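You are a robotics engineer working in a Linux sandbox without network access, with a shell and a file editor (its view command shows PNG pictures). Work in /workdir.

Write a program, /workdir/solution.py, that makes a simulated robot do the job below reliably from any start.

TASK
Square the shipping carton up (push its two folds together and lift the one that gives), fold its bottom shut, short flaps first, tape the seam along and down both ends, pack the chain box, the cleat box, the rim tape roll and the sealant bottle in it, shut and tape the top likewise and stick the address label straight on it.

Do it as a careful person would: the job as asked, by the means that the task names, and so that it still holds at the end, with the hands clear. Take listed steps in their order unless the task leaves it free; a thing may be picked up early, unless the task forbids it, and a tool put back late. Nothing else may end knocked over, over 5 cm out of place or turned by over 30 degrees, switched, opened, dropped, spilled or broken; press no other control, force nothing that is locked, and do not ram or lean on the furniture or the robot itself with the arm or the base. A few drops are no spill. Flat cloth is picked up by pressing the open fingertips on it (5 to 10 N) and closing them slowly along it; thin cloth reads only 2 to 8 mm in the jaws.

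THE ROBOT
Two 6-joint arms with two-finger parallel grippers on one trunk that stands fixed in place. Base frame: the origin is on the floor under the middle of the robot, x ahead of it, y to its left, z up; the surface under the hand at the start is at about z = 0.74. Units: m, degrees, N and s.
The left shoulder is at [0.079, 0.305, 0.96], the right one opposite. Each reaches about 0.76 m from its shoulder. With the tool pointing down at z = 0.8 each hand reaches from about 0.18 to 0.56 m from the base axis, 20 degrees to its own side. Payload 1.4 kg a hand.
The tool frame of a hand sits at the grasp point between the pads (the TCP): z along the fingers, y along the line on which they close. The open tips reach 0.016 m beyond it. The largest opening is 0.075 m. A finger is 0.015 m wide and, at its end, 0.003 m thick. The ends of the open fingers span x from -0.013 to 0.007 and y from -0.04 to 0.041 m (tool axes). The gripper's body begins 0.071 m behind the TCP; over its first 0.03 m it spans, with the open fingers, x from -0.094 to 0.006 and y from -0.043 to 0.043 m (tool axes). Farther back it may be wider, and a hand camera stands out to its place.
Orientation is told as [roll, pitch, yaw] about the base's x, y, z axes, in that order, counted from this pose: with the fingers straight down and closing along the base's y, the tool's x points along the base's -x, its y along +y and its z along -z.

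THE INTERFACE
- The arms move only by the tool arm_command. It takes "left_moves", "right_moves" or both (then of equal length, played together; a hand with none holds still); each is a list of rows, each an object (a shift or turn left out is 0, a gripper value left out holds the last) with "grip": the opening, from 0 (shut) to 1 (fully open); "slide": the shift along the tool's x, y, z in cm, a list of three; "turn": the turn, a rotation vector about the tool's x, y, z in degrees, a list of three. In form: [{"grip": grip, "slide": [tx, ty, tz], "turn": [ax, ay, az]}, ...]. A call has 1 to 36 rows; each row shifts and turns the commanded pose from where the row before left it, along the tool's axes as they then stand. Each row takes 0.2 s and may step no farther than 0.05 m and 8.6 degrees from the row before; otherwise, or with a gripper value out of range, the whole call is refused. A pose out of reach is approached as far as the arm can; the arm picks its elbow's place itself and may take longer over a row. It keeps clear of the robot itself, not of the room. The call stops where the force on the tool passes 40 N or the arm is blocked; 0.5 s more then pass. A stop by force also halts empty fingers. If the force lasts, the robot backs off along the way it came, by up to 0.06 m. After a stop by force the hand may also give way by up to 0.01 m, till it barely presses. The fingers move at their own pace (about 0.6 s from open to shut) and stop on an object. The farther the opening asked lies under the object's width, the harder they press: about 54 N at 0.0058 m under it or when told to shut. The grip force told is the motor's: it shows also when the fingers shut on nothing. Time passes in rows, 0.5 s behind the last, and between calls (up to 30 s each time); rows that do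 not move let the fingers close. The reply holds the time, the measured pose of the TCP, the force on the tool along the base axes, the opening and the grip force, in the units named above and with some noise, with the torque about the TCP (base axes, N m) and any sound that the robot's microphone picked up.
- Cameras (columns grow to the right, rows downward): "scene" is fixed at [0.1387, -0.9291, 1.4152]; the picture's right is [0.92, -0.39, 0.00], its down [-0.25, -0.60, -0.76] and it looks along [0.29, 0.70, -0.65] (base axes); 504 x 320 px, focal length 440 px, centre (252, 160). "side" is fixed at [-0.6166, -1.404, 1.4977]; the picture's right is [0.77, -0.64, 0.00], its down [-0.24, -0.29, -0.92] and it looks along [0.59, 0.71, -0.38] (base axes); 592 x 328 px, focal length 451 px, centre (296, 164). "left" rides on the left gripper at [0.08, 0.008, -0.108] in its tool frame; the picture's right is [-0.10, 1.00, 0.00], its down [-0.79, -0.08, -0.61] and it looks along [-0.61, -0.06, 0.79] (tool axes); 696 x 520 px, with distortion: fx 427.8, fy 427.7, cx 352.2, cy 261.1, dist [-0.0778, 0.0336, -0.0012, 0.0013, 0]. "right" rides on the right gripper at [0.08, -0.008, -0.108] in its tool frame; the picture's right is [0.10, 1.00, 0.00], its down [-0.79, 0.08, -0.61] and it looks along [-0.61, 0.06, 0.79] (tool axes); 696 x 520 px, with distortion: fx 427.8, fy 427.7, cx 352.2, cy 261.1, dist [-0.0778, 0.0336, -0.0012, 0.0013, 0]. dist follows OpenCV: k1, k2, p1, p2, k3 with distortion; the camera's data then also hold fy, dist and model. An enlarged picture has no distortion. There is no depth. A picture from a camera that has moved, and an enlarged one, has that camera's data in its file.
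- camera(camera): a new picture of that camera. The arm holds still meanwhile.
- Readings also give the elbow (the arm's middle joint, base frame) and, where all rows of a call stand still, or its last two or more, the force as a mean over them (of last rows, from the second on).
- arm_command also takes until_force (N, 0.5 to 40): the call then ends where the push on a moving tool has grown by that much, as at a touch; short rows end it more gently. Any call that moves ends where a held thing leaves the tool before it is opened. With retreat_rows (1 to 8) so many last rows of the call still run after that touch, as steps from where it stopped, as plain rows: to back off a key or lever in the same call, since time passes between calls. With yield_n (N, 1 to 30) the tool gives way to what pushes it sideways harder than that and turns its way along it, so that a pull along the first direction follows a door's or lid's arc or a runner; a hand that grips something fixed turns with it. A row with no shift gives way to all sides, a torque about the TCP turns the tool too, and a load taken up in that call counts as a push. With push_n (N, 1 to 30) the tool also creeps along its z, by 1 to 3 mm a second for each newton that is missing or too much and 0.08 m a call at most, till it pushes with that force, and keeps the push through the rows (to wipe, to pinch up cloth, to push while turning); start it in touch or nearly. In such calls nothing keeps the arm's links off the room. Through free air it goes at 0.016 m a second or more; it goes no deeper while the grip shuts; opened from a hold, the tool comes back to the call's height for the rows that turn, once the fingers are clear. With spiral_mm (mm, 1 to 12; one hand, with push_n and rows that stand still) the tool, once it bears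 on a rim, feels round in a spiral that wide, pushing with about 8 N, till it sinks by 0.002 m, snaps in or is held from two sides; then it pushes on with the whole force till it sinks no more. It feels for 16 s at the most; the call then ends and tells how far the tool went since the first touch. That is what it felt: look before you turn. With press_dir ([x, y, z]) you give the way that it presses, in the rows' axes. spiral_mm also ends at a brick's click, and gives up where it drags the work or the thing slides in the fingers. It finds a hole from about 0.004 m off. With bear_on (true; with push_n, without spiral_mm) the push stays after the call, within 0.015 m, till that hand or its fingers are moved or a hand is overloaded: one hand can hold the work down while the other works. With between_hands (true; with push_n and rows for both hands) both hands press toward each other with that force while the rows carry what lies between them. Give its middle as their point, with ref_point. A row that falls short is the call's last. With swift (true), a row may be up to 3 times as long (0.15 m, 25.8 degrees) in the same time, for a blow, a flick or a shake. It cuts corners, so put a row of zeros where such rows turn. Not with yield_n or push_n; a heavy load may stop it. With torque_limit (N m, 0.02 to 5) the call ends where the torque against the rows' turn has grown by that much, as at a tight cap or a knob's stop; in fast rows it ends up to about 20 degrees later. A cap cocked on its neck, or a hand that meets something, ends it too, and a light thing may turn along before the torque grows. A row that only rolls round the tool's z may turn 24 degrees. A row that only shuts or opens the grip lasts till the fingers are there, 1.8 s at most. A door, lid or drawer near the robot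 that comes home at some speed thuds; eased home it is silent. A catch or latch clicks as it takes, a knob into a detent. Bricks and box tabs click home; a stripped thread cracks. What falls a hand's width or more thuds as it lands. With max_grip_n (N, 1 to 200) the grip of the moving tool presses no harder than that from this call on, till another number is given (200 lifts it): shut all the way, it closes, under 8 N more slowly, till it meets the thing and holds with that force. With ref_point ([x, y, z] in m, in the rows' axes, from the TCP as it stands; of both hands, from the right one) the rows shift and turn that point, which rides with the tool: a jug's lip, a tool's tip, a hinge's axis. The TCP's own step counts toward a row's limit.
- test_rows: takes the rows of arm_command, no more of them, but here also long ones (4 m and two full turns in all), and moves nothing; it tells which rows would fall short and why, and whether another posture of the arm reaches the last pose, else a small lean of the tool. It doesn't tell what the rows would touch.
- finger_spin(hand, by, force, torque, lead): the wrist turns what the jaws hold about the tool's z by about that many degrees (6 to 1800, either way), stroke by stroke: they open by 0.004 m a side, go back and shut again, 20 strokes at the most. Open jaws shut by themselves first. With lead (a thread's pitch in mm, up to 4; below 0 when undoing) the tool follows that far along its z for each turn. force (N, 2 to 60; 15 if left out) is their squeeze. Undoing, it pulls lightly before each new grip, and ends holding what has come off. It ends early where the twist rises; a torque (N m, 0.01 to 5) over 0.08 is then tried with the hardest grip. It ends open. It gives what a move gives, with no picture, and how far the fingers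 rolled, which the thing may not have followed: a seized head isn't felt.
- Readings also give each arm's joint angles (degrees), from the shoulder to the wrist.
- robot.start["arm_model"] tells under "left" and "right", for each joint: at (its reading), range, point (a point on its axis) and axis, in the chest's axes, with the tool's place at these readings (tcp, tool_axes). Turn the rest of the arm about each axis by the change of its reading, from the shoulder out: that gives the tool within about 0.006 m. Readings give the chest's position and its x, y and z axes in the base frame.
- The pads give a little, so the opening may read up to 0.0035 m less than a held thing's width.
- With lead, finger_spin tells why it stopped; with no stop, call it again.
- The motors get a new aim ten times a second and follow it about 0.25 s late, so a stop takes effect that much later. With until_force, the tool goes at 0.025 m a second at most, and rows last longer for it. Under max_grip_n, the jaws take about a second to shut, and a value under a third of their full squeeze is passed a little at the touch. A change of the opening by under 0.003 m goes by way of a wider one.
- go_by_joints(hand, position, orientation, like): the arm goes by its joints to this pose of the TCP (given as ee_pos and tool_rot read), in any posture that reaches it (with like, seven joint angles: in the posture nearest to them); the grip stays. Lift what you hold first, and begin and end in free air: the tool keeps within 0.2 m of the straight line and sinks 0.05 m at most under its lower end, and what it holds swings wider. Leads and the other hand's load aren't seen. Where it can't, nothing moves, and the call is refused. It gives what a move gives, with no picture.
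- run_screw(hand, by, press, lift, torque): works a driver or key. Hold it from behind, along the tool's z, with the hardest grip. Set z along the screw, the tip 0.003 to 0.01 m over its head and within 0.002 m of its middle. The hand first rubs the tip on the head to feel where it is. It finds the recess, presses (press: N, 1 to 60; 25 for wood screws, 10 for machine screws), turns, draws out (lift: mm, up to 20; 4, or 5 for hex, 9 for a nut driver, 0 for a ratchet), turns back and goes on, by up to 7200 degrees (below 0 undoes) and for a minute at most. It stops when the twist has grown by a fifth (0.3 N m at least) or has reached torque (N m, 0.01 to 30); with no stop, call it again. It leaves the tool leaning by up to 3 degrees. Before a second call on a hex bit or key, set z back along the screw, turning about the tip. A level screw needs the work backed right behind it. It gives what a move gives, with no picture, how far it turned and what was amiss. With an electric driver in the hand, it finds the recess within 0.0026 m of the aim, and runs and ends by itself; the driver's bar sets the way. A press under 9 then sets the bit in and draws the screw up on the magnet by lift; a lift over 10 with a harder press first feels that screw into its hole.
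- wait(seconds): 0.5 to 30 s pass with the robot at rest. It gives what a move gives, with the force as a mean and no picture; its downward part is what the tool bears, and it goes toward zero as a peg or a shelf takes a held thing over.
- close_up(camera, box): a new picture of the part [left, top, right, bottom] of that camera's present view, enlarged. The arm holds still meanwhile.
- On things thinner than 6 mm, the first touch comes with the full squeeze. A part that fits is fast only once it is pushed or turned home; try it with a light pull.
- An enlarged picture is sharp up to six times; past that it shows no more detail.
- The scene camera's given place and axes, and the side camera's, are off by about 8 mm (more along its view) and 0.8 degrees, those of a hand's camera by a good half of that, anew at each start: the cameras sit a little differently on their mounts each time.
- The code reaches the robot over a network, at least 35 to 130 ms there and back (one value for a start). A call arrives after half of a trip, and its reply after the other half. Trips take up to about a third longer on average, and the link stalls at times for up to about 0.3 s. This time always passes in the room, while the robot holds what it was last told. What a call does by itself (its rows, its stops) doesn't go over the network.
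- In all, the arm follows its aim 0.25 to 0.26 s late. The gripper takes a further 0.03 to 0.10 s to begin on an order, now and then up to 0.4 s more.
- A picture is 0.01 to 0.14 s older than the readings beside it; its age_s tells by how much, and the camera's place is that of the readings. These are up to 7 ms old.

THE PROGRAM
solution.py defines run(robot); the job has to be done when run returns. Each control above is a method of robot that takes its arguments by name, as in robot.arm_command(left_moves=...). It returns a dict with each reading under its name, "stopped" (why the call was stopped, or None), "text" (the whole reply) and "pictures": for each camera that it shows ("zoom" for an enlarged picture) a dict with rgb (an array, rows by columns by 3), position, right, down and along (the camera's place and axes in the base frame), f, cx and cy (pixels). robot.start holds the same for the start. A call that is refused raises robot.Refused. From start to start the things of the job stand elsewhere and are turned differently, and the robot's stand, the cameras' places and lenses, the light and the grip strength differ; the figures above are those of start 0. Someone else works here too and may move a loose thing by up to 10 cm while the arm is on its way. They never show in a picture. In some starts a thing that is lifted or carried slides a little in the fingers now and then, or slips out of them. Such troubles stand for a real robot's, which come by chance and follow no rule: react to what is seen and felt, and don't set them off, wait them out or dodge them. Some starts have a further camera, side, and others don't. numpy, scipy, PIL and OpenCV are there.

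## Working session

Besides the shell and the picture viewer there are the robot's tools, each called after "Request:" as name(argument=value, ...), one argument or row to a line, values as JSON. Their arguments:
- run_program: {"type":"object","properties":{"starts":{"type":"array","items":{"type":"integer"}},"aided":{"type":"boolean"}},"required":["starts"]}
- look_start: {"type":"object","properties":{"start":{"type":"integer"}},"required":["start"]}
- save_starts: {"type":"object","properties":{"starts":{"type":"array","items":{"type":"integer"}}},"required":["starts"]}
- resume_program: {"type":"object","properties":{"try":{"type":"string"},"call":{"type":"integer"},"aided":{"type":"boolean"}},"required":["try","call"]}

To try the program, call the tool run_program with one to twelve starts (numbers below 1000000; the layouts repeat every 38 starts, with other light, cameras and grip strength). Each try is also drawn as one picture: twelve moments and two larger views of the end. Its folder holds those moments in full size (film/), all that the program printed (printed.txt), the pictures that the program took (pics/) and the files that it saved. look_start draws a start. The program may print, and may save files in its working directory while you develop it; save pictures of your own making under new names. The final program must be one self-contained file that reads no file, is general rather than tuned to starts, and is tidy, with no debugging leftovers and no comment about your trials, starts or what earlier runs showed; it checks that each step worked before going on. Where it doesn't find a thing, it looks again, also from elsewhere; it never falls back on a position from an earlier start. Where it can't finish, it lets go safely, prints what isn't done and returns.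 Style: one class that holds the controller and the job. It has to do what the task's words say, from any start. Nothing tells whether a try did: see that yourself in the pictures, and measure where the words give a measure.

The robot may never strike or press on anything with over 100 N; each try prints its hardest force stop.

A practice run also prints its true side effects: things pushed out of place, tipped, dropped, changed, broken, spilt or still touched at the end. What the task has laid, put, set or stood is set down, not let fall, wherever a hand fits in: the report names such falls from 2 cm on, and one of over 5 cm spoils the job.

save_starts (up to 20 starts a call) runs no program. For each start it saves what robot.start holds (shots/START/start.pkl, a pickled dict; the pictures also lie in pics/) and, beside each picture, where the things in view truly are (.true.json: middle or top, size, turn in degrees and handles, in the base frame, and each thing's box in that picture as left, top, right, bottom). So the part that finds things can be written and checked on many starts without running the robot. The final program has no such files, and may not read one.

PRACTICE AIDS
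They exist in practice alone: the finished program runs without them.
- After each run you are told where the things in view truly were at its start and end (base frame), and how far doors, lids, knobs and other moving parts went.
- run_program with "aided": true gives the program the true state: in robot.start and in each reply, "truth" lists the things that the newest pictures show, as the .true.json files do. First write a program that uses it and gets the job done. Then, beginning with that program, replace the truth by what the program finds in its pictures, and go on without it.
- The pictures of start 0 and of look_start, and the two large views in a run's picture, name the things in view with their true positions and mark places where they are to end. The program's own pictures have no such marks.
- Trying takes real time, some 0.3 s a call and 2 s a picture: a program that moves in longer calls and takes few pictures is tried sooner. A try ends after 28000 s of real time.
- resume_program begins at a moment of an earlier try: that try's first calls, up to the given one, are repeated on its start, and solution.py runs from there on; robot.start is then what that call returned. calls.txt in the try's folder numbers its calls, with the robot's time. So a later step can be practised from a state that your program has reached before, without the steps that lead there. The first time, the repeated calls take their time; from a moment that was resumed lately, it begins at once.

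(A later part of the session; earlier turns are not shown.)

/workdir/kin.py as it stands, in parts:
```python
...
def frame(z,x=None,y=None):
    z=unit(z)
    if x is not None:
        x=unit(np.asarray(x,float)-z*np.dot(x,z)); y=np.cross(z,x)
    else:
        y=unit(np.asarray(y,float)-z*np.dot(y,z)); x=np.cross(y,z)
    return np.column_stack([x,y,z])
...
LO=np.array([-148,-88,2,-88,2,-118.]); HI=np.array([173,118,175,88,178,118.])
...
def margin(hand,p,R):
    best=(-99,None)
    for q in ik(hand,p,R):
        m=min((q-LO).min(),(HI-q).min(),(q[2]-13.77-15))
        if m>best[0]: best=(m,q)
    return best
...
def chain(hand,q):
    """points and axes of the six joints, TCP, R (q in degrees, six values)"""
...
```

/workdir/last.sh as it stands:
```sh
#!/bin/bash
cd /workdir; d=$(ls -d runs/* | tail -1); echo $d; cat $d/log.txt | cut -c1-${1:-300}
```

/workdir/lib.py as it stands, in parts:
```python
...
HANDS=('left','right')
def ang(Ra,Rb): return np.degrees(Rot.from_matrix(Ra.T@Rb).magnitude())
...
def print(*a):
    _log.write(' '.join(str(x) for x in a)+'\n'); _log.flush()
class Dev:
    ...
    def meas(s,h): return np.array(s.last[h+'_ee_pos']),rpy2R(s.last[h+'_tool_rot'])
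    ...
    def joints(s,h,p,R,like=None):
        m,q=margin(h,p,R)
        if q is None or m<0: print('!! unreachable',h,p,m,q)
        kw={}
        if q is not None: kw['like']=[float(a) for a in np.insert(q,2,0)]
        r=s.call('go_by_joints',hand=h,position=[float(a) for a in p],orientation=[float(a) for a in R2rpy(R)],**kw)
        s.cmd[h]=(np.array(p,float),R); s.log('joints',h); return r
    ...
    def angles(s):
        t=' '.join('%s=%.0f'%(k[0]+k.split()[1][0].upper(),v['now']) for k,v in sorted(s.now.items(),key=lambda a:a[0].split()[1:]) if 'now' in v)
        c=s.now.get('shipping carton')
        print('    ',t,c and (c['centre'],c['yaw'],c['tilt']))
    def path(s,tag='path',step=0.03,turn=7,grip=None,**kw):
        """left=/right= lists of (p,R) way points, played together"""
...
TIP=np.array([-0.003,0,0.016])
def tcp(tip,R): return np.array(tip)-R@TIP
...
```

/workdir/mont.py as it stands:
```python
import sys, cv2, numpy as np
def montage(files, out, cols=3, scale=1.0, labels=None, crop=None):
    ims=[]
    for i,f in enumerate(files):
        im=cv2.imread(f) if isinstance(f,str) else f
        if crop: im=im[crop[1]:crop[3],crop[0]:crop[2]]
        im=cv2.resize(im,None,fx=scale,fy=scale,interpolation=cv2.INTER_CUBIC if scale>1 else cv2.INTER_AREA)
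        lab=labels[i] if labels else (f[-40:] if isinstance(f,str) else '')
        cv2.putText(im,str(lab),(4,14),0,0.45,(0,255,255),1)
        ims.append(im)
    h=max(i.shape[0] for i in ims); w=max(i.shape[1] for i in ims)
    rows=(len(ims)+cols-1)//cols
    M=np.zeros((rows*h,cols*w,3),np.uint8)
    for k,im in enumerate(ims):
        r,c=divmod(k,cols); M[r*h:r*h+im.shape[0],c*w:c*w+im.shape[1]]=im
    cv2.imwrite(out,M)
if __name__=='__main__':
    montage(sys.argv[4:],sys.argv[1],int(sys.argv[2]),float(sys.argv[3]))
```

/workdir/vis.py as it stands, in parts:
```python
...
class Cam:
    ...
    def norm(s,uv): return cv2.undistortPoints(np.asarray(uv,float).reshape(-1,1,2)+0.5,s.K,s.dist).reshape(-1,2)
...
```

```bash
cd /workdir
cat > lib2.py <<'EOF'
from lib import *
from lib import print
import cv2
K=np.array([80,80,80,20,10,10.])
class Dev2(Dev):
    """works in true (calibrated) poses; goal[h]=(p,R,F,at)"""
    def __init__(s,robot,start):
        s.cal=pickle.load(open('/workdir/tmp/calib.pkl','rb'))[start]
        s.load={h:None for h in HANDS}; s.bias={h:np.zeros(6) for h in HANDS}
        super().__init__(robot)
        s.fix=pickle.load(open(f'/workdir/shots/{start}/start.pkl','rb'))['pictures']
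        s.goal={h:(*s.true(h),np.zeros(3)) for h in HANDS}
    def zoom_at(s,c,p,size=0.5):
        s.r.start.setdefault('pictures',{})[c]=s.fix[c]; return super().zoom_at(c,p,size)
    def q(s,h): return margin(h,*s.meas(h))[1]
    def true(s,h):
        _,_,p,R=chain(h,s.q(h)+s.cal[h][:6]); return p+s.cal[h][12:15]/1000,R
    def tip(s,h):
        p,R=s.true(h); return p+R@TIP
    def qcmd(s,h,p,R,F):
        m,q=margin(h,p-s.cal[h][12:15]/1000,R)
        if q is None: raise RuntimeError(f'unreachable {h} {p}')
        P,A,t,_=chain(h,q); at=s.at.get(h,TIP) if hasattr(s,'at') else TIP
        tau=np.cross(A,t+R@at-P)@F
        if s.load[h] is not None: tau=tau+np.cross(A,t+R@s.load[h][1]-P)@(Z*s.load[h][0])
        q=q-s.cal[h][:6]+np.degrees(tau/K)+s.bias[h]
        if min((q-LO).min(),(HI-q).min(),q[2]-20)<2: print('!! limit',h,np.round(q))
        return q
    def felt(s,h):
        q=s.q(h); qc=margin(h,*s.cmd[h])[1]
        if qc is None: return np.zeros(3)
        P,A,t,R=chain(h,q); at=s.at.get(h,TIP) if hasattr(s,'at') else TIP
        tau=np.radians(qc-q)*K
        if s.load[h] is not None: tau=tau-np.cross(A,t+R@s.load[h][1]-P)@(Z*s.load[h][0])
        w=1/np.array([.4,.6,.6,.12,.08,.05])
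        return np.linalg.lstsq(np.cross(A,t+R@at-P)*w[:,None],tau*w,rcond=None)[0]
    def log(s,tag,*hands):
        t='[%d %.0fs] %s'%(s.n,s.last['t'],tag)
        for h in hands:
            p,R=s.true(h); at=s.at.get(h,TIP) if hasattr(s,'at') else TIP; g=s.goal[h]
            t+=' | %s %s e%s a%.0f F%s w%.0f'%(h[0],np.round(p+R@at,3),np.round((p+R@at-g[0]-g[1]@at)*1000).astype(int),ang(R,g[1]),np.round(s.felt(h),0).astype(int),s.last[h+'_grip_width']*1000)
        if s.last.get('stopped'): t+=' STOP '+str(s.last['stopped'])[8:70]
        for l in s.last['text'].split('\n'):
            if not l.startswith(('t:','left_','right_','chest','left joints','right joints','stops so far','stopped in')): t+=' // '+l
        print(t)
    def jump(s,h,p,R):
        s.goal[h]=(np.array(p,float),R,np.zeros(3)); _,_,pc,Rc=chain(h,s.qcmd(h,*s.goal[h])); return s.joints(h,pc,Rc)
    def mv(s,tag='mv',step=0.03,turn=7,grip=None,**kw):
        """left=/right= list of (p,R[,F]) true way points"""
        ways={h:kw.pop(h) for h in HANDS if h in kw}; n=len(next(iter(ways.values()))); out={h:[] for h in ways}; cur=dict(s.goal)
        for k in range(n):
            tgt={h:(np.array(w[k][0],float),w[k][1] if w[k][1] is not None else cur[h][1],np.array(w[k][2],float) if len(w[k])>2 else np.zeros(3)) for h,w in ways.items()}
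            m=max(1,*[int(np.ceil(max(np.linalg.norm(tgt[h][0]-cur[h][0])/step,ang(cur[h][1],tgt[h][1])/turn,np.linalg.norm(tgt[h][2]-cur[h][2])/3)-1e-6)) for h in ways])
            for h in ways:
                rv=Rot.from_matrix(cur[h][1].T@tgt[h][1]).as_rotvec()
                for i in range(1,m+1):
                    a=i/m; out[h].append(chain(h,s.qcmd(h,cur[h][0]+(tgt[h][0]-cur[h][0])*a,cur[h][1]@Rot.from_rotvec(rv*a).as_matrix(),cur[h][2]*(1-a)+tgt[h][2]*a))[2:])
                cur[h]=tgt[h]
        s.goal=cur
        r=s.path(tag,step=0.049,turn=8.5,grip=grip,**out,**kw)
        if r['stopped']:
            for h in ways: s.goal[h]=(*s.true(h),np.zeros(3))
        return r
    def to(s,h,p,R=None,F=(0,0,0),tag='to',**kw): return s.mv(tag,**{h:[(p,R,F)]},**kw)
    def by(s,h,d,tag='by',F=(0,0,0),**kw): return s.to(h,s.goal[h][0]+np.array(d),None,F,tag,**kw)
def T(tip,R,F=(0,0,0)): return (tcp(tip,R),R,F)
EOF
cat > solution.py <<'EOF'
import sys; sys.path.insert(0,'/workdir')
from lib2 import *
from lib import print
def run(robot):
    d=Dev2(robot,10)
    c=np.array([0.465,-0.165,0.74]); x=0.465
    RL=frame([0.35,-0.55,-0.75],x=[-0.5,0.85,0]); RR=frame([0.25,0.55,-0.78],x=[-1,0,0])
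    d.mv(left=[d.goal['left']],right=[d.goal['right']],grip={'left':0,'right':0})
    yl,yr=-0.054,-0.426
    d.jump('left',*T([x,yl+0.005,0.79],RL)[:2]); d.jump('right',*T([x,yr-0.01,0.79],RR)[:2])
    d.mv(left=[T([x,yl+0.005,0.76],RL)],right=[T([x,yr-0.01,0.76],RR)],step=0.015)
    d.mv(left=[T([x,yl+0.005,0.742],RL,[0,0,-3])],right=[T([x,yr-0.01,0.742],RR,[0,0,-2])],step=0.003)
    d.zoom_at('scene',[0.5,-0.06,0.75],0.2); d.angles()
    for f in (5,10,15,20,25,30,34):
        d.mv(left=[T([x,yl,0.742],RL,[0,-f,-4])],right=[T([x,yr,0.742],RR,[0,f,-2])],step=0.003); d.angles()
        if f in (15,25,34):
            d.zoom_at('scene',[0.5,-0.06,0.75],0.2); d.zoom_at('side',[0.47,-0.32,0.75],0.45)
    for z in (0.75,0.76,0.77,0.79):
        d.mv(right=[T([x,yr,z],RR,[0,30,0])],step=0.003); d.angles()
    d.zoom_at('side',[0.47,-0.32,0.75],0.45)
EOF
```

```text
(no output)
```

Request:
run_program(
  starts=[10],
  aided=true,
)

```text
start 10: the program ran to its end; ended at 22 s after 24 calls; force stops 0; side effects: carton right is still touched; picture: runs/012_start10/film.png
truly, at the start (base frame, m): shipping carton middle [0.465, -0.165, 0.742], turned -90.0 degrees; chain box middle [0.32, 0.016, 0.754], turned -93.0 degrees; shipping carton inside top [0.418, -0.165, 0.818], turned -90.0 degrees; cleat box middle [0.499, -0.002, 0.753], turned -91.0 degrees; rim tape roll middle [0.281, 0.138, 0.753], turned 92.0 degrees; sealant bottle middle [0.377, 0.242, 0.777], turned 80.0 degrees; address label middle [0.54, 0.11, 0.815], turned -90.0 degrees; shipping carton left bottom flap middle [0.378, -0.135, 0.748], turned to 0.0 degrees (shut 90.0, open 0.0); shipping carton front bottom flap middle [0.374, -0.165, 0.742], turned to 0.0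 degrees (shut 90.0, open 0.0); shipping carton left wall middle [0.465, -0.135, 0.748], turned to 2.0 degrees (shut 90.0, open 0.0); shipping carton back bottom flap middle [0.374, -0.315, 0.751], turned to 0.0 degrees (shut 90.0, open 0.0); pad pin middle [0.415, 0.348, 0.766], turned 14.0 degrees; label feeder middle [0.566, 0.11, 0.777], turned -90.0 degrees; shipping carton right bottom flap middle [0.378, -0.345, 0.744], turned to -0.0 degrees (shut 90.0, open 0.0); transport wedge middle [0.485, 0.344, 0.779], turned -90.0 degrees; pin board middle [0.45, 0.345, 0.754], turned -90.0 degrees
truly, at the end (base frame, m): shipping carton middle [0.453, -0.074, 0.77], turned -91.0 degrees; chain box middle [0.3, 0.076, 0.754], turned -81.0 degrees; shipping carton inside top [0.406, -0.053, 0.844], turned -91.0 degrees; cleat box middle [0.487, 0.063, 0.753], turned -91.0 degrees; rim tape roll middle [0.277, 0.154, 0.753], turned 86.0 degrees; sealant bottle middle [0.377, 0.242, 0.777], turned 80.0 degrees; address label middle [0.547, 0.148, 0.815], turned -108.0 degrees; shipping carton back bottom flap middle [0.36, -0.215, 0.82], turned to 0.0 degrees (shut 90.0, open 0.0); shipping carton right bottom flap middle [0.364, -0.246, 0.822], turned to 0.0 degrees (shut 90.0, open 0.0); shipping carton right wall middle [0.451, -0.247, 0.822], turned to 2.1 degrees (shut 90.0, open 0.0); shipping carton back wall middle [0.452, -0.216, 0.82], turned to 177.9 degrees (shut 90.0, open 0.0); shipping carton right top flap middle [0.539, -0.248, 0.822], turned to -0.0 degrees (shut 90.0, open 0.0); shipping carton back top flap middle [0.543, -0.217, 0.82], turned to 0.0 degrees (shut 90.0, open 0.0); shipping carton front bottom flap middle [0.361, -0.073, 0.77],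 turned to 0.3 degrees (shut 90.0, open 0.0); shipping carton left bottom flap middle [0.366, -0.043, 0.768], turned to 0.0 degrees (shut 90.0, open 0.0); shipping carton left wall middle [0.453, -0.043, 0.768], turned to 2.1 degrees (shut 90.0, open 0.0)
truly, parts that move: shipping carton left bottom flap turns from 90 (shut) to 0 (open) degrees: 0 at the start, 0 to 0 on the way, 0 at the end; shipping carton front bottom flap turns from 90 (shut) to 0 (open) degrees: 0 at the start, 0 to 0.3 on the way, 0.3 at the end; shipping carton left wall turns from 90 (shut) to 0 (open) degrees: 2 at the start, 2 to 2.1 on the way, 2.1 at the end; shipping carton back bottom flap turns from 90 (shut) to 0 (open) degrees: 0 at the start, 0 to 0 on the way, 0 at the end; shipping carton right bottom flap turns from 90 (shut) to 0 (open) degrees: -0 at the start, -0 to -0 on the way, 0 at the end; shipping carton left top flap turns from 90 (shut) to 0 (open) degrees: 0 at the start, 0 to 0 on the way, 0 at the end; shipping carton front top flap turns from 90 (shut) to 0 (open) degrees: 0 at the start, 0 to 0 on the way, 0 at the end; shipping carton back wall turns from 90 (shut) to 0 (open) degrees: 178 at the start, 177.9 to 178 on the way, 177.9 at the end
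```

```bash
cd /workdir; d=$(ls -d runs/* | tail -1); ./last.sh; python3 mont.py tmp/m.png 4 0.7 $(ls $d/pics/*zoom.png)
```

```text
runs/012_start10
[1 1s] mv | l [0.314 0.114 0.959] e[0 0 0] a0 F[0 0 0] w0 | r [ 0.302 -0.145  1.002] e[0 0 0] a0 F[0 0 0] w0
[2 3s] joints | l [ 0.467 -0.049  0.792] e[2 0 2] a0 F[ 0  0 -1] w0
[3 4s] joints | r [ 0.464 -0.44   0.789] e[-1 -4 -1] a1 F[ 0  1 -1] w0
[4 5s] mv | l [ 0.467 -0.048  0.763] e[2 1 3] a0 F[ 1 -1 -2] w0 | r [ 0.466 -0.439  0.763] e[ 1 -3  3] a0 F[ 1  1 -2] w0
[5 7s] mv | l [ 0.46  -0.045  0.743] e[-5  4  1] a2 F[ 4 -4 -8] w0 | r [ 0.463 -0.438  0.742] e[-2 -2  0] a1 F[ 0  0 -2] w0
     lB=0 rB=-0 bB=0 rT=-0 lT=0 rW=2 lW=2 bW=178 ([0.465, -0.165, 0.742], -90.0, 0)
[7 9s] mv | l [ 0.455 -0.062  0.745] e[-10  -8   3] a2 F[ 3 -6 -6] w0 | r [ 0.462 -0.417  0.742] e[-3  9  0] a2 F[ 0  3 -2] w0
     lB=0 rB=-0 fB=0 bB=0 rT=-0 lT=0 rW=2 lW=2 bW=178 ([0.465, -0.162, 0.742], -90.0, 0)
[8 10s] mv | l [ 0.455 -0.063  0.746] e[-10  -9   4] a2 F[  2 -11  -6] w0 | r [ 0.463 -0.415  0.742] e[-2 11  0] a2 F[ 0  8 -2] w0
     lB=0 rB=-0 fB=0 bB=0 rT=-0 lT=0 rW=2 lW=2 bW=178 ([0.465, -0.162, 0.742], -90.0, 0)
[9 11s] mv | l [ 0.454 -0.065  0.747] e[-11 -11   5] a3 F[  3 -15  -6] w0 | r [ 0.463 -0.413  0.742] e[-2 13  0] a3 F[ 0 13 -1] w0
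     lB=0 rB=-0 fB=0 bB=0 rT=-0 lT=0 rW=2 lW=2 bW=178 ([0.465, -0.162, 0.742], -90.0, 0)
[12 12s] mv | l [ 0.452 -0.067  0.748] e[-13 -13   6] a3 F[  3 -21  -7] w0 | r [ 0.463 -0.411  0.743] e[-2 15  1] a3 F[-1 17 -1] w0
     lB=0 rB=-0 fB=0 bB=0 rT=-0 lT=0 rW=2 lW=2 bW=178 ([0.465, -0.162, 0.742], -90.0, 0)
[13 13s] mv | l [ 0.451 -0.069  0.749] e[-14 -15   7] a4 F[  4 -27  -8] w0 | r [ 0.465 -0.41   0.743] e[ 0 16  1] a3 F[-1 22 -1] w0
     lB=0 rB=-0 fB=0 bB=0 rT=-0 lT=0 rW=2 lW=2 bW=178 ([0.464, -0.162, 0.742], -90.0, 0)
[16 14s] mv | l [ 0.45  -0.071  0.75 ] e[-15 -17   8] a4 F[  4 -32  -8] w0 | r [ 0.466 -0.408  0.743] e[ 1 18  1] a3 F[-2 27  0] w0
     lB=0 rB=-0 fB=0 bB=0 rT=-0 lT=0 rW=2 lW=2 bW=178 ([0.464, -0.162, 0.742], -89.0, 0)
[17 16s] mv | l [ 0.367 -0.21   0.836] e[ -98 -156   94] a36 F[-1  3  3] w0 | r [ 0.453 -0.329  0.756] e[-12  97  14] a18 F[-4 13  5] w0
     bB=0 rB=0 fB=0 lB=-0 rT=-0 bT=0 rW=2 bW=178 lW=2 ([0.456, -0.08, 0.746], -90.0, 2)
[20 17s] mv | r [ 0.449 -0.325  0.768] e[-16 101  18] a21 F[0 9 3] w0
     bB=0 rB=0 fB=0 lB=-0 rT=-0 bT=0 rW=2 bW=178 lW=2 ([0.453, -0.077, 0.75], -90.0, 4)
[21 19s] mv | r [ 0.451 -0.306  0.793] e[-14 120  33] a26 F[0 4 1] w0
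     bB=0 rB=0 fB=0 lB=0 rT=-0 bT=0 rW=2 bW=178 lW=2 ([0.452, -0.076, 0.761], -91.0, 11)
[22 20s] mv | r [ 0.451 -0.304  0.803] e[-14 122  33] a27 F[1 3 1] w0
     bB=0 rB=0 fB=0 lB=0 rT=-0 bT=0 rW=2 bW=178 lW=2 ([0.452, -0.075, 0.764], -91.0, 12)
[23 22s] mv | r [ 0.454 -0.3    0.825] e[-11 126  35] a28 F[0 1 1] w0
     bB=0 rB=0 fB=0 lB=0 rT=-0 bT=0 rW=2 bW=178 lW=2 ([0.453, -0.074, 0.77], -91.0, 16)
```

View /workdir/tmp/m.png

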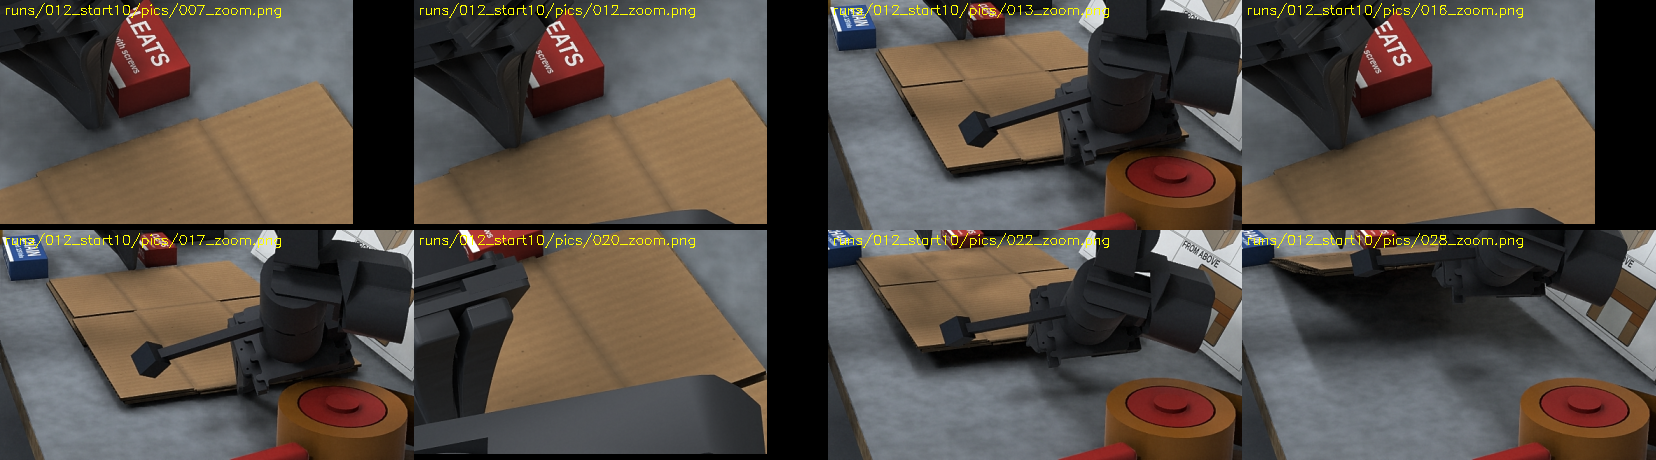

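```bash
cd /workdir; cat >> lib2.py <<'EOF'
def which(robot):
    c=[t for t in robot.start['truth'] if t['name']=='shipping carton'][0]['centre']
    return {(0.465,-0.165):10,(0.465,-0.115):23,(0.515,-0.165):37}[tuple(c[:2])]
EOF
sed -i "s/'%s=%.0f'%(k\[0\]/'%s=%.1f'%(k[0]/" lib.py
cat > solution.py <<'EOF'
import sys; sys.path.insert(0,'/workdir')
from lib2 import *
from lib import print
def run(robot):
    st=which(robot); d=Dev2(robot,st)
    x,y,_=d.truth['shipping carton']['centre']
    RL=frame([0.4,-0.6,-0.7],x=[-1,0,0]); RR=frame([0.25,0.55,-0.78],x=[-1,0,0]); zr=0.742
    if st==23: RR=frame([0.35,0.0,-0.9],x=[-1,0,0])
    if st==37: zr=0.7495
    d.mv(left=[d.goal['left']],right=[d.goal['right']],grip={'left':0,'right':0})
    yl,yr=y+0.111,y-0.261
    d.jump('left',*T([x,yl+0.005,0.79],RL)[:2]); d.jump('right',*T([x,yr-0.01,0.79],RR)[:2])
    d.mv(left=[T([x,yl+0.005,0.76],RL)],right=[T([x,yr-0.01,0.76],RR)],step=0.015)
    d.mv(left=[T([x,yl+0.005,0.742],RL,[0,0,-3])],right=[T([x,yr-0.01,zr],RR,[0,0,-1 if st!=37 else 0])],step=0.003)
    for f in (5,10,15):
        d.mv(left=[T([x,yl,0.742],RL,[0,-f,-4])],right=[T([x,yr,zr],RR,[0,f,0])],step=0.003); d.angles()
    d.zoom_at('scene',[x,yl,0.75],0.15); d.zoom_at('side',[x,yr,0.75],0.25)
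    for dz in (0.005,0.01,0.02,0.03,0.045,0.06):
        d.mv(right=[T([x,yr,zr+dz],RR,[0,15,0])],step=0.003); d.angles()
    d.zoom_at('side',[x,y-0.1,0.78],0.55)
EOF
```

```text
(no output)
```

Request:
run_program(
  starts=[10,23,37],
  aided=true,
)

```text
start 10: the program ran to its end; ended at 19 s after 17 calls; force stops 0; side effects: carton left is still touched; carton right is still touched; picture: runs/013_start10/film.png
truly, at the start (base frame, m): shipping carton middle [0.465, -0.165, 0.742], turned -90.0 degrees; chain box middle [0.32, 0.016, 0.754], turned -93.0 degrees; shipping carton inside top [0.418, -0.165, 0.818], turned -90.0 degrees; cleat box middle [0.499, -0.002, 0.753], turned -91.0 degrees; rim tape roll middle [0.281, 0.138, 0.753], turned 92.0 degrees; sealant bottle middle [0.377, 0.242, 0.777], turned 80.0 degrees; address label middle [0.54, 0.11, 0.815], turned -90.0 degrees; shipping carton left bottom flap middle [0.378, -0.135, 0.748], turned to 0.0 degrees (shut 90.0, open 0.0); shipping carton front bottom flap middle [0.374, -0.165, 0.742], turned to 0.0 degrees (shut 90.0, open 0.0); shipping carton left wall middle [0.465, -0.135, 0.748], turned to 2.0 degrees (shut 90.0, open 0.0); shipping carton back bottom flap middle [0.374, -0.315, 0.751], turned to 0.0 degrees (shut 90.0, open 0.0); pad pin middle [0.415, 0.348, 0.766], turned 14.0 degrees; label feeder middle [0.566, 0.11, 0.777], turned -90.0 degrees; shipping carton right bottom flap middle [0.378, -0.345, 0.744], turned to -0.0 degrees (shut 90.0, open 0.0); transport wedge middle [0.485, 0.344, 0.779], turned -90.0 degrees; pin board middle [0.45, 0.345, 0.754], turned -90.0 degrees
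truly, at the end (base frame, m): shipping carton middle [0.466, -0.123, 0.76], turned -91.0 degrees; chain box middle [0.316, 0.032, 0.754], turned -90.0 degrees; shipping carton inside top [0.419, -0.109, 0.835], turned -91.0 degrees; cleat box middle [0.498, 0.015, 0.753], turned -91.0 degrees; rim tape roll middle [0.281, 0.138, 0.753], turned 92.0 degrees; sealant bottle middle [0.377, 0.242, 0.777], turned 80.0 degrees; address label middle [0.54, 0.11, 0.815], turned -90.0 degrees; shipping carton left wall middle [0.467, -0.093, 0.761], turned to 2.0 degrees (shut 90.0, open 0.0); shipping carton left bottom flap middle [0.379, -0.091, 0.761], turned to 0.0 degrees (shut 90.0, open 0.0); shipping carton front bottom flap middle [0.375, -0.122, 0.76], turned to -0.1 degrees (shut 90.0, open 0.0); shipping carton right wall middle [0.464, -0.3, 0.794], turned to 2.0 degrees (shut 90.0, open 0.0); shipping carton back wall middle [0.464, -0.269, 0.795], turned to 178.0 degrees (shut 90.0, open 0.0); shipping carton right bottom flap middle [0.376, -0.299, 0.794], turned to -0.0 degrees (shut 90.0, open 0.0); shipping carton right top flap middle [0.551, -0.301, 0.794], turned to -0.0 degrees (shut 90.0, open 0.0); shipping carton left top flap middle [0.554, -0.094, 0.761], turned to 0.0 degrees (shut 90.0, open 0.0); shipping carton front top flap middle [0.558, -0.125, 0.76], turned to 0.0 degrees (shut 90.0, open 0.0)
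truly, parts that move: shipping carton left bottom flap turns from 90 (shut) to 0 (open) degrees: 0 at the start, 0 to 0 on the way, 0 at the end; shipping carton front bottom flap turns from 90 (shut) to 0 (open) degrees: 0 at the start, -0.1 to 0 on the way, -0.1 at the end; shipping carton left wall turns from 90 (shut) to 0 (open) degrees: 2 at the start, 2 to 2 on the way, 2 at the end; shipping carton back bottom flap turns from 90 (shut) to 0 (open) degrees: 0 at the start, 0 to 0 on the way, 0 at the end; shipping carton right bottom flap turns from 90 (shut) to 0 (open) degrees: -0 at the start, -0 to -0 on the way, -0 at the end; shipping carton left top flap turns from 90 (shut) to 0 (open) degrees: 0 at the start, 0 to 0 on the way, 0 at the end; shipping carton front top flap turns from 90 (shut) to 0 (open) degrees: 0 at the start, 0 to 0 on the way, 0 at the end; shipping carton back wall turns from 90 (shut) to 0 (open) degrees: 178 at the start, 178 to 178 on the way, 178 at the end

start 23: the program ran to its end; ended at 19 s after 17 calls; force stops 0; side effects: carton is still touched; carton right is still touched; picture: runs/013_start23/film.png
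truly, at the start (base frame, m): shipping carton middle [0.465, -0.115, 0.742], turned -90.0 degrees; chain box middle [0.407, 0.277, 0.754], turned 17.0 degrees; shipping carton inside top [0.418, -0.115, 0.818], turned -90.0 degrees; cleat box middle [0.291, 0.105, 0.753], turned 88.0 degrees; rim tape roll middle [0.548, 0.022, 0.753], turned -80.0 degrees; sealant bottle middle [0.297, -0.045, 0.777], turned -79.0 degrees; address label middle [0.54, 0.16, 0.815], turned -90.0 degrees; shipping carton left bottom flap middle [0.378, -0.085, 0.748], turned to 0.0 degrees (shut 90.0, open 0.0); shipping carton front bottom flap middle [0.374, -0.115, 0.742], turned to 0.0 degrees (shut 90.0, open 0.0); pad pin middle [0.415, 0.399, 0.766], turned 14.0 degrees; shipping carton back bottom flap middle [0.374, -0.265, 0.751], turned to 0.0 degrees (shut 90.0, open 0.0); shipping carton left wall middle [0.465, -0.085, 0.748], turned to 2.0 degrees (shut 90.0, open 0.0); transport wedge middle [0.485, 0.394, 0.779], turned -90.0 degrees; pin board middle [0.45, 0.395, 0.754], turned -90.0 degrees; shipping carton back wall middle [0.465, -0.265, 0.751], turned to 178.0 degrees (shut 90.0, open 0.0); shipping carton right wall middle [0.465, -0.295, 0.744], turned to 2.0 degrees (shut 90.0, open 0.0)
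truly, at the end (base frame, m): shipping carton middle [0.464, -0.112, 0.76], turned -88.0 degrees; chain box middle [0.407, 0.277, 0.754], turned 17.0 degrees; shipping carton inside top [0.417, -0.101, 0.835], turned -88.0 degrees; cleat box middle [0.291, 0.105, 0.753], turned 88.0 degrees; rim tape roll middle [0.548, 0.022, 0.753], turned -80.0 degrees; sealant bottle middle [0.297, -0.045, 0.777], turned -79.0 degrees; address label middle [0.54, 0.16, 0.815], turned -90.0 degrees; shipping carton right wall middle [0.472, -0.289, 0.793], turned to 2.0 degrees (shut 90.0, open 0.0); shipping carton left wall middle [0.463, -0.081, 0.761], turned to 2.0 degrees (shut 90.0, open 0.0); shipping carton back wall middle [0.471, -0.258, 0.794], turned to 178.0 degrees (shut 90.0, open 0.0); shipping carton right bottom flap middle [0.385, -0.293, 0.793], turned to -0.0 degrees (shut 90.0, open 0.0); shipping carton left bottom flap middle [0.376, -0.085, 0.761], turned to 0.0 degrees (shut 90.0, open 0.0); shipping carton left top flap middle [0.55, -0.077, 0.761], turned to 0.0 degrees (shut 90.0, open 0.0); shipping carton back bottom flap middle [0.379, -0.262, 0.794], turned to 0.0 degrees (shut 90.0, open 0.0); shipping carton front bottom flap middle [0.373, -0.116, 0.76], turned to 0.0 degrees (shut 90.0, open 0.0); shipping carton back top flap middle [0.562, -0.254, 0.794], turned to 0.0 degrees (shut 90.0, open 0.0)
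truly, parts that move: shipping carton left bottom flap turns from 90 (shut) to 0 (open) degrees: 0 at the start, 0 to 0 on the way, 0 at the end; shipping carton front bottom flap turns from 90 (shut) to 0 (open) degrees: 0 at the start, 0 to 0 on the way, 0 at the end; shipping carton back bottom flap turns from 90 (shut) to 0 (open) degrees: 0 at the start, 0 to 0 on the way, 0 at the end; shipping carton left wall turns from 90 (shut) to 0 (open) degrees: 2 at the start, 2 to 2 on the way, 2 at the end; shipping carton back wall turns from 90 (shut) to 0 (open) degrees: 178 at the start, 178 to 178 on the way, 178 at the end; shipping carton right wall turns from 90 (shut) to 0 (open) degrees: 2 at the start, 2 to 2 on the way, 2 at the end; shipping carton left top flap turns from 90 (shut) to 0 (open) degrees: 0 at the start, 0 to 0 on the way, 0 at the end; shipping carton front top flap turns from 90 (shut) to 0 (open) degrees: 0 at the start, 0 to 0 on the way, -0 at the end

start 37: the program ran to its end; ended at 18 s after 17 calls; force stops 0; side effects: carton is still touched; carton right is still touched; carton back is still touched; picture: runs/013_start37/film.png
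truly, at the start (base frame, m): shipping carton middle [0.515, -0.165, 0.742], turned -90.0 degrees; chain box middle [0.539, 0.225, 0.754], turned -13.0 degrees; shipping carton inside top [0.468, -0.165, 0.818], turned -90.0 degrees; cleat box middle [0.376, 0.013, 0.753], turned -174.0 degrees; rim tape roll middle [0.598, -0.029, 0.753], turned -8.0 degrees; sealant bottle middle [0.329, 0.147, 0.777], turned -115.0 degrees; address label middle [0.59, 0.11, 0.815], turned -90.0 degrees; shipping carton front bottom flap middle [0.424, -0.165, 0.742], turned to 0.0 degrees (shut 90.0, open 0.0); shipping carton left bottom flap middle [0.428, -0.135, 0.748], turned to 0.0 degrees (shut 90.0, open 0.0); shipping carton back bottom flap middle [0.424, -0.315, 0.751], turned to 0.0 degrees (shut 90.0, open 0.0); shipping carton right bottom flap middle [0.428, -0.345, 0.744], turned to -0.0 degrees (shut 90.0, open 0.0); shipping carton left wall middle [0.515, -0.135, 0.748], turned to 2.0 degrees (shut 90.0, open 0.0); shipping carton back wall middle [0.515, -0.315, 0.751], turned to 178.0 degrees (shut 90.0, open 0.0); shipping carton right wall middle [0.515, -0.345, 0.744], turned to 2.0 degrees (shut 90.0, open 0.0); pad pin middle [0.465, 0.348, 0.766], turned 14.0 degrees; shipping carton left top flap middle [0.602, -0.135, 0.748], turned to 0.0 degrees (shut 90.0, open 0.0)
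truly, at the end (base frame, m): shipping carton middle [0.513, -0.165, 0.754], turned -87.0 degrees; chain box middle [0.539, 0.225, 0.754], turned -13.0 degrees; shipping carton inside top [0.466, -0.158, 0.83], turned -87.0 degrees; cleat box middle [0.376, 0.013, 0.753], turned -174.0 degrees; rim tape roll middle [0.598, -0.029, 0.753], turned -8.0 degrees; sealant bottle middle [0.329, 0.147, 0.777], turned -115.0 degrees; address label middle [0.59, 0.11, 0.815], turned -90.0 degrees; shipping carton left wall middle [0.511, -0.131, 0.767], turned to 10.0 degrees (shut 90.0, open 0.0); shipping carton right wall middle [0.521, -0.341, 0.787], turned to 10.0 degrees (shut 90.0, open 0.0); shipping carton left bottom flap middle [0.424, -0.136, 0.767], turned to 0.0 degrees (shut 90.0, open 0.0); shipping carton back wall middle [0.52, -0.308, 0.8], turned to 170.0 degrees (shut 90.0, open 0.0); shipping carton right bottom flap middle [0.434, -0.345, 0.787], turned to -0.0 degrees (shut 90.0, open 0.0); shipping carton right top flap middle [0.609, -0.337, 0.787], turned to -0.0 degrees (shut 90.0, open 0.0); shipping carton left top flap middle [0.599, -0.127, 0.767], turned to 0.0 degrees (shut 90.0, open 0.0); shipping carton front bottom flap middle [0.422, -0.169, 0.754], turned to 0.0 degrees (shut 90.0, open 0.0); shipping carton back bottom flap middle [0.429, -0.312, 0.8], turned to 0.0 degrees (shut 90.0, open 0.0)
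truly, parts that move: shipping carton front bottom flap turns from 90 (shut) to 0 (open) degrees: 0 at the start, 0 to 0 on the way, 0 at the end; shipping carton left bottom flap turns from 90 (shut) to 0 (open) degrees: 0 at the start, 0 to 0 on the way, 0 at the end; shipping carton back bottom flap turns from 90 (shut) to 0 (open) degrees: 0 at the start, 0 to 0 on the way, 0 at the end; shipping carton right bottom flap turns from 90 (shut) to 0 (open) degrees: -0 at the start, -0 to -0 on the way, -0 at the end; shipping carton left wall turns from 90 (shut) to 0 (open) degrees: 2 at the start, 2 to 10 on the way, 10 at the end; shipping carton back wall turns from 90 (shut) to 0 (open) degrees: 178 at the start, 170 to 178 on the way, 170 at the end; shipping carton right wall turns from 90 (shut) to 0 (open) degrees: 2 at the start, 2 to 10 on the way, 10 at the end; shipping carton left top flap turns from 90 (shut) to 0 (open) degrees: 0 at the start, 0 to 0 on the way, 0 at the end
```

```bash
cd /workdir; for d in runs/013*; do echo $d; tail -n +5 $d/log.txt | sed 's/[lrfb][BT]=[-0-9.]* //g'; done; python3 mont.py tmp/m.png 3 0.7 $(ls runs/013*/pics/*zoom.png)
```

```text
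runs/013_start10
[5 7s] mv | l [ 0.466 -0.046  0.747] e[1 3 5] a2 F[ 1 -3 -4] w0 | r [ 0.464 -0.438  0.742] e[-1 -2  0] a0 F[ 0  0 -1] w0
[6 9s] mv | l [ 0.465 -0.049  0.748] e[0 5 6] a2 F[  2 -10  -7] w0 | r [ 0.462 -0.406  0.744] e[-3 20  2] a4 F[0 1 0] w0
     lW=2.0 rW=2.0 bW=178.0 ([0.467, -0.151, 0.742], -91.0, 0)
[7 10s] mv | l [ 0.439 -0.088  0.752] e[-26 -34  10] a7 F[ 0 -1  0] w0 | r [ 0.463 -0.385  0.749] e[-2 41  7] a8 F[-1  2  1] w0
     lW=2.0 rW=2.0 bW=178.0 ([0.467, -0.131, 0.743], -91.0, 1)
[8 11s] mv | l [ 0.429 -0.106  0.765] e[-36 -52  23] a11 F[ 0 -1  0] w0 | r [ 0.463 -0.378  0.751] e[-2 48  9] a10 F[-1  5  1] w0
     lW=2.0 rW=2.0 bW=178.0 ([0.467, -0.125, 0.744], -90.0, 1)
[11 12s] mv | r [ 0.463 -0.378  0.752] e[-2 48  5] a10 F[-2  5  2] w0
     lW=2.0 rW=2.0 bW=178.0 ([0.467, -0.125, 0.744], -90.0, 1)
[12 13s] mv | r [ 0.463 -0.377  0.757] e[-2 49  5] a10 F[-2  5  2] w0
     lW=2.0 rW=2.0 bW=178.0 ([0.467, -0.125, 0.746], -90.0, 2)
[13 14s] mv | r [ 0.462 -0.377  0.767] e[-3 49  5] a10 F[-2  5  2] w0
     lW=2.0 rW=2.0 bW=178.0 ([0.466, -0.124, 0.749], -91.0, 4)
[14 16s] mv | r [ 0.461 -0.376  0.777] e[-4 50  5] a10 F[-1  4  2] w0
     lW=2.0 rW=2.0 bW=178.0 ([0.466, -0.124, 0.752], -91.0, 5)
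[15 18s] mv | r [ 0.46  -0.374  0.794] e[-5 52  7] a11 F[-1  4  2] w0
     lW=2.0 rW=2.0 bW=178.0 ([0.466, -0.124, 0.757], -91.0, 8)
[16 19s] mv | r [ 0.461 -0.372  0.805] e[-4 54  3] a10 F[-2  3  3] w0
     lW=2.0 rW=2.0 bW=178.0 ([0.466, -0.123, 0.76], -91.0, 10)
runs/013_start23
[5 7s] mv | l [0.46  0.004 0.741] e[-5  3 -1] a1 F[ 2 -3 -5] w0 | r [ 0.463 -0.387  0.742] e[-2 -1  0] a0 F[ 0  0 -1] w0
[6 8s] mv | l [ 0.457 -0.005  0.742] e[-8 -1  0] a1 F[ 2 -6 -6] w0 | r [ 0.465 -0.365  0.741] e[ 0 11 -1] a3 F[0 3 0] w0
     rW=2.0 lW=2.0 bW=178.0 ([0.465, -0.11, 0.742], -90.0, 0)
[7 10s] mv | l [ 0.456 -0.007  0.743] e[-9 -3  1] a2 F[  2 -11  -5] w0 | r [ 0.469 -0.364  0.742] e[ 4 12  0] a3 F[-2  8  1] w0
     rW=2.0 lW=2.0 bW=178.0 ([0.465, -0.11, 0.742], -89.0, 0)
[8 10s] mv | l [ 0.456 -0.008  0.743] e[-9 -4  1] a2 F[  2 -16  -6] w0 | r [ 0.47  -0.362  0.742] e[ 5 14  0] a3 F[-3 12  2] w0
     rW=2.0 lW=2.0 bW=178.0 ([0.465, -0.11, 0.742], -88.0, 0)
[11 12s] mv | r [ 0.471 -0.362  0.745] e[ 6 14 -2] a3 F[-4 13  4] w0
     rW=2.0 lW=2.0 bW=178.0 ([0.465, -0.11, 0.743], -88.0, 0)
[12 13s] mv | r [ 0.471 -0.362  0.75 ] e[ 6 14 -2] a3 F[-4 13  4] w0
     rW=2.0 lW=2.0 bW=178.0 ([0.465, -0.111, 0.744], -88.0, 1)
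[13 14s] mv | r [ 0.472 -0.362  0.761] e[ 7 14 -1] a4 F[-4 12  3] w0
     rW=2.0 lW=2.0 bW=178.0 ([0.465, -0.111, 0.747], -88.0, 3)
[14 16s] mv | r [ 0.472 -0.361  0.771] e[ 7 15 -1] a4 F[-4 12  3] w0
     rW=2.0 lW=2.0 bW=178.0 ([0.465, -0.111, 0.75], -88.0, 5)
[15 17s] mv | r [ 0.474 -0.36   0.787] e[ 9 16  0] a4 F[-4 12  3] w0
     rW=2.0 lW=2.0 bW=178.0 ([0.465, -0.111, 0.755], -88.0, 7)
[16 19s] mv | r [ 0.475 -0.359  0.803] e[10 17  1] a4 F[-4 12  2] w0
     rW=2.0 lW=2.0 bW=178.0 ([0.464, -0.112, 0.76], -88.0, 10)
runs/013_start37
[5 7s] mv | l [ 0.511 -0.045  0.739] e[-4  4 -3] a1 F[ 2 -3 -4] w0 | r [ 0.515 -0.437  0.751] e[ 0 -1  2] a0 F[ 0  0 -1] w0
[6 8s] mv | l [ 0.507 -0.055  0.74 ] e[-8 -1 -2] a2 F[ 2 -6 -4] w0 | r [ 0.515 -0.415  0.75 ] e[ 0 11  0] a2 F[-1  3  0] w0
     rW=2.0 lW=2.0 bW=178.0 ([0.516, -0.16, 0.742], -90.0, 0)
[7 9s] mv | l [ 0.505 -0.057  0.741] e[-10  -3  -1] a2 F[  2 -11  -4] w0 | r [ 0.517 -0.413  0.75 ] e[ 2 13  0] a3 F[-1  7  1] w0
     rW=2.0 lW=2.0 bW=178.0 ([0.516, -0.16, 0.742], -90.0, 0)
[8 10s] mv | l [ 0.5   -0.064  0.742] e[-15 -10   0] a3 F[  2 -15  -3] w0 | r [ 0.526 -0.414  0.75 ] e[11 12  0] a3 F[-5 12  2] w0
     rW=2.0 lW=2.0 bW=178.0 ([0.514, -0.164, 0.742], -87.0, 0)
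[11 11s] mv | r [ 0.526 -0.414  0.75 ] e[11 12 -4] a3 F[-6 12  4] w0
     rW=2.1 lW=2.1 bW=177.9 ([0.514, -0.164, 0.742], -87.0, 0)
[12 12s] mv | r [ 0.526 -0.414  0.756] e[11 12 -3] a3 F[-6 12  3] w0
     lW=4.4 rW=4.4 bW=175.6 ([0.514, -0.164, 0.742], -87.0, 0)
[13 13s] mv | r [ 0.526 -0.414  0.765] e[11 12 -4] a3 F[-5 12  3] w0
     lW=6.7 rW=6.7 bW=173.3 ([0.514, -0.164, 0.743], -87.0, 0)
[14 15s] mv | r [ 0.526 -0.413  0.777] e[11 13 -2] a3 F[-5 12  3] w0
     lW=8.9 rW=8.9 bW=171.1 ([0.514, -0.165, 0.745], -87.0, 2)
[15 16s] mv | r [ 0.525 -0.411  0.794] e[10 15  0] a3 F[-4 12  2] w0
     lW=9.9 rW=9.9 bW=170.1 ([0.513, -0.165, 0.749], -87.0, 4)
[16 18s] mv | r [ 0.525 -0.409  0.811] e[10 17  1] a3 F[-3 11  2] w0
     lW=9.9 rW=9.9 bW=170.1 ([0.513, -0.165, 0.754], -87.0, 7)
```

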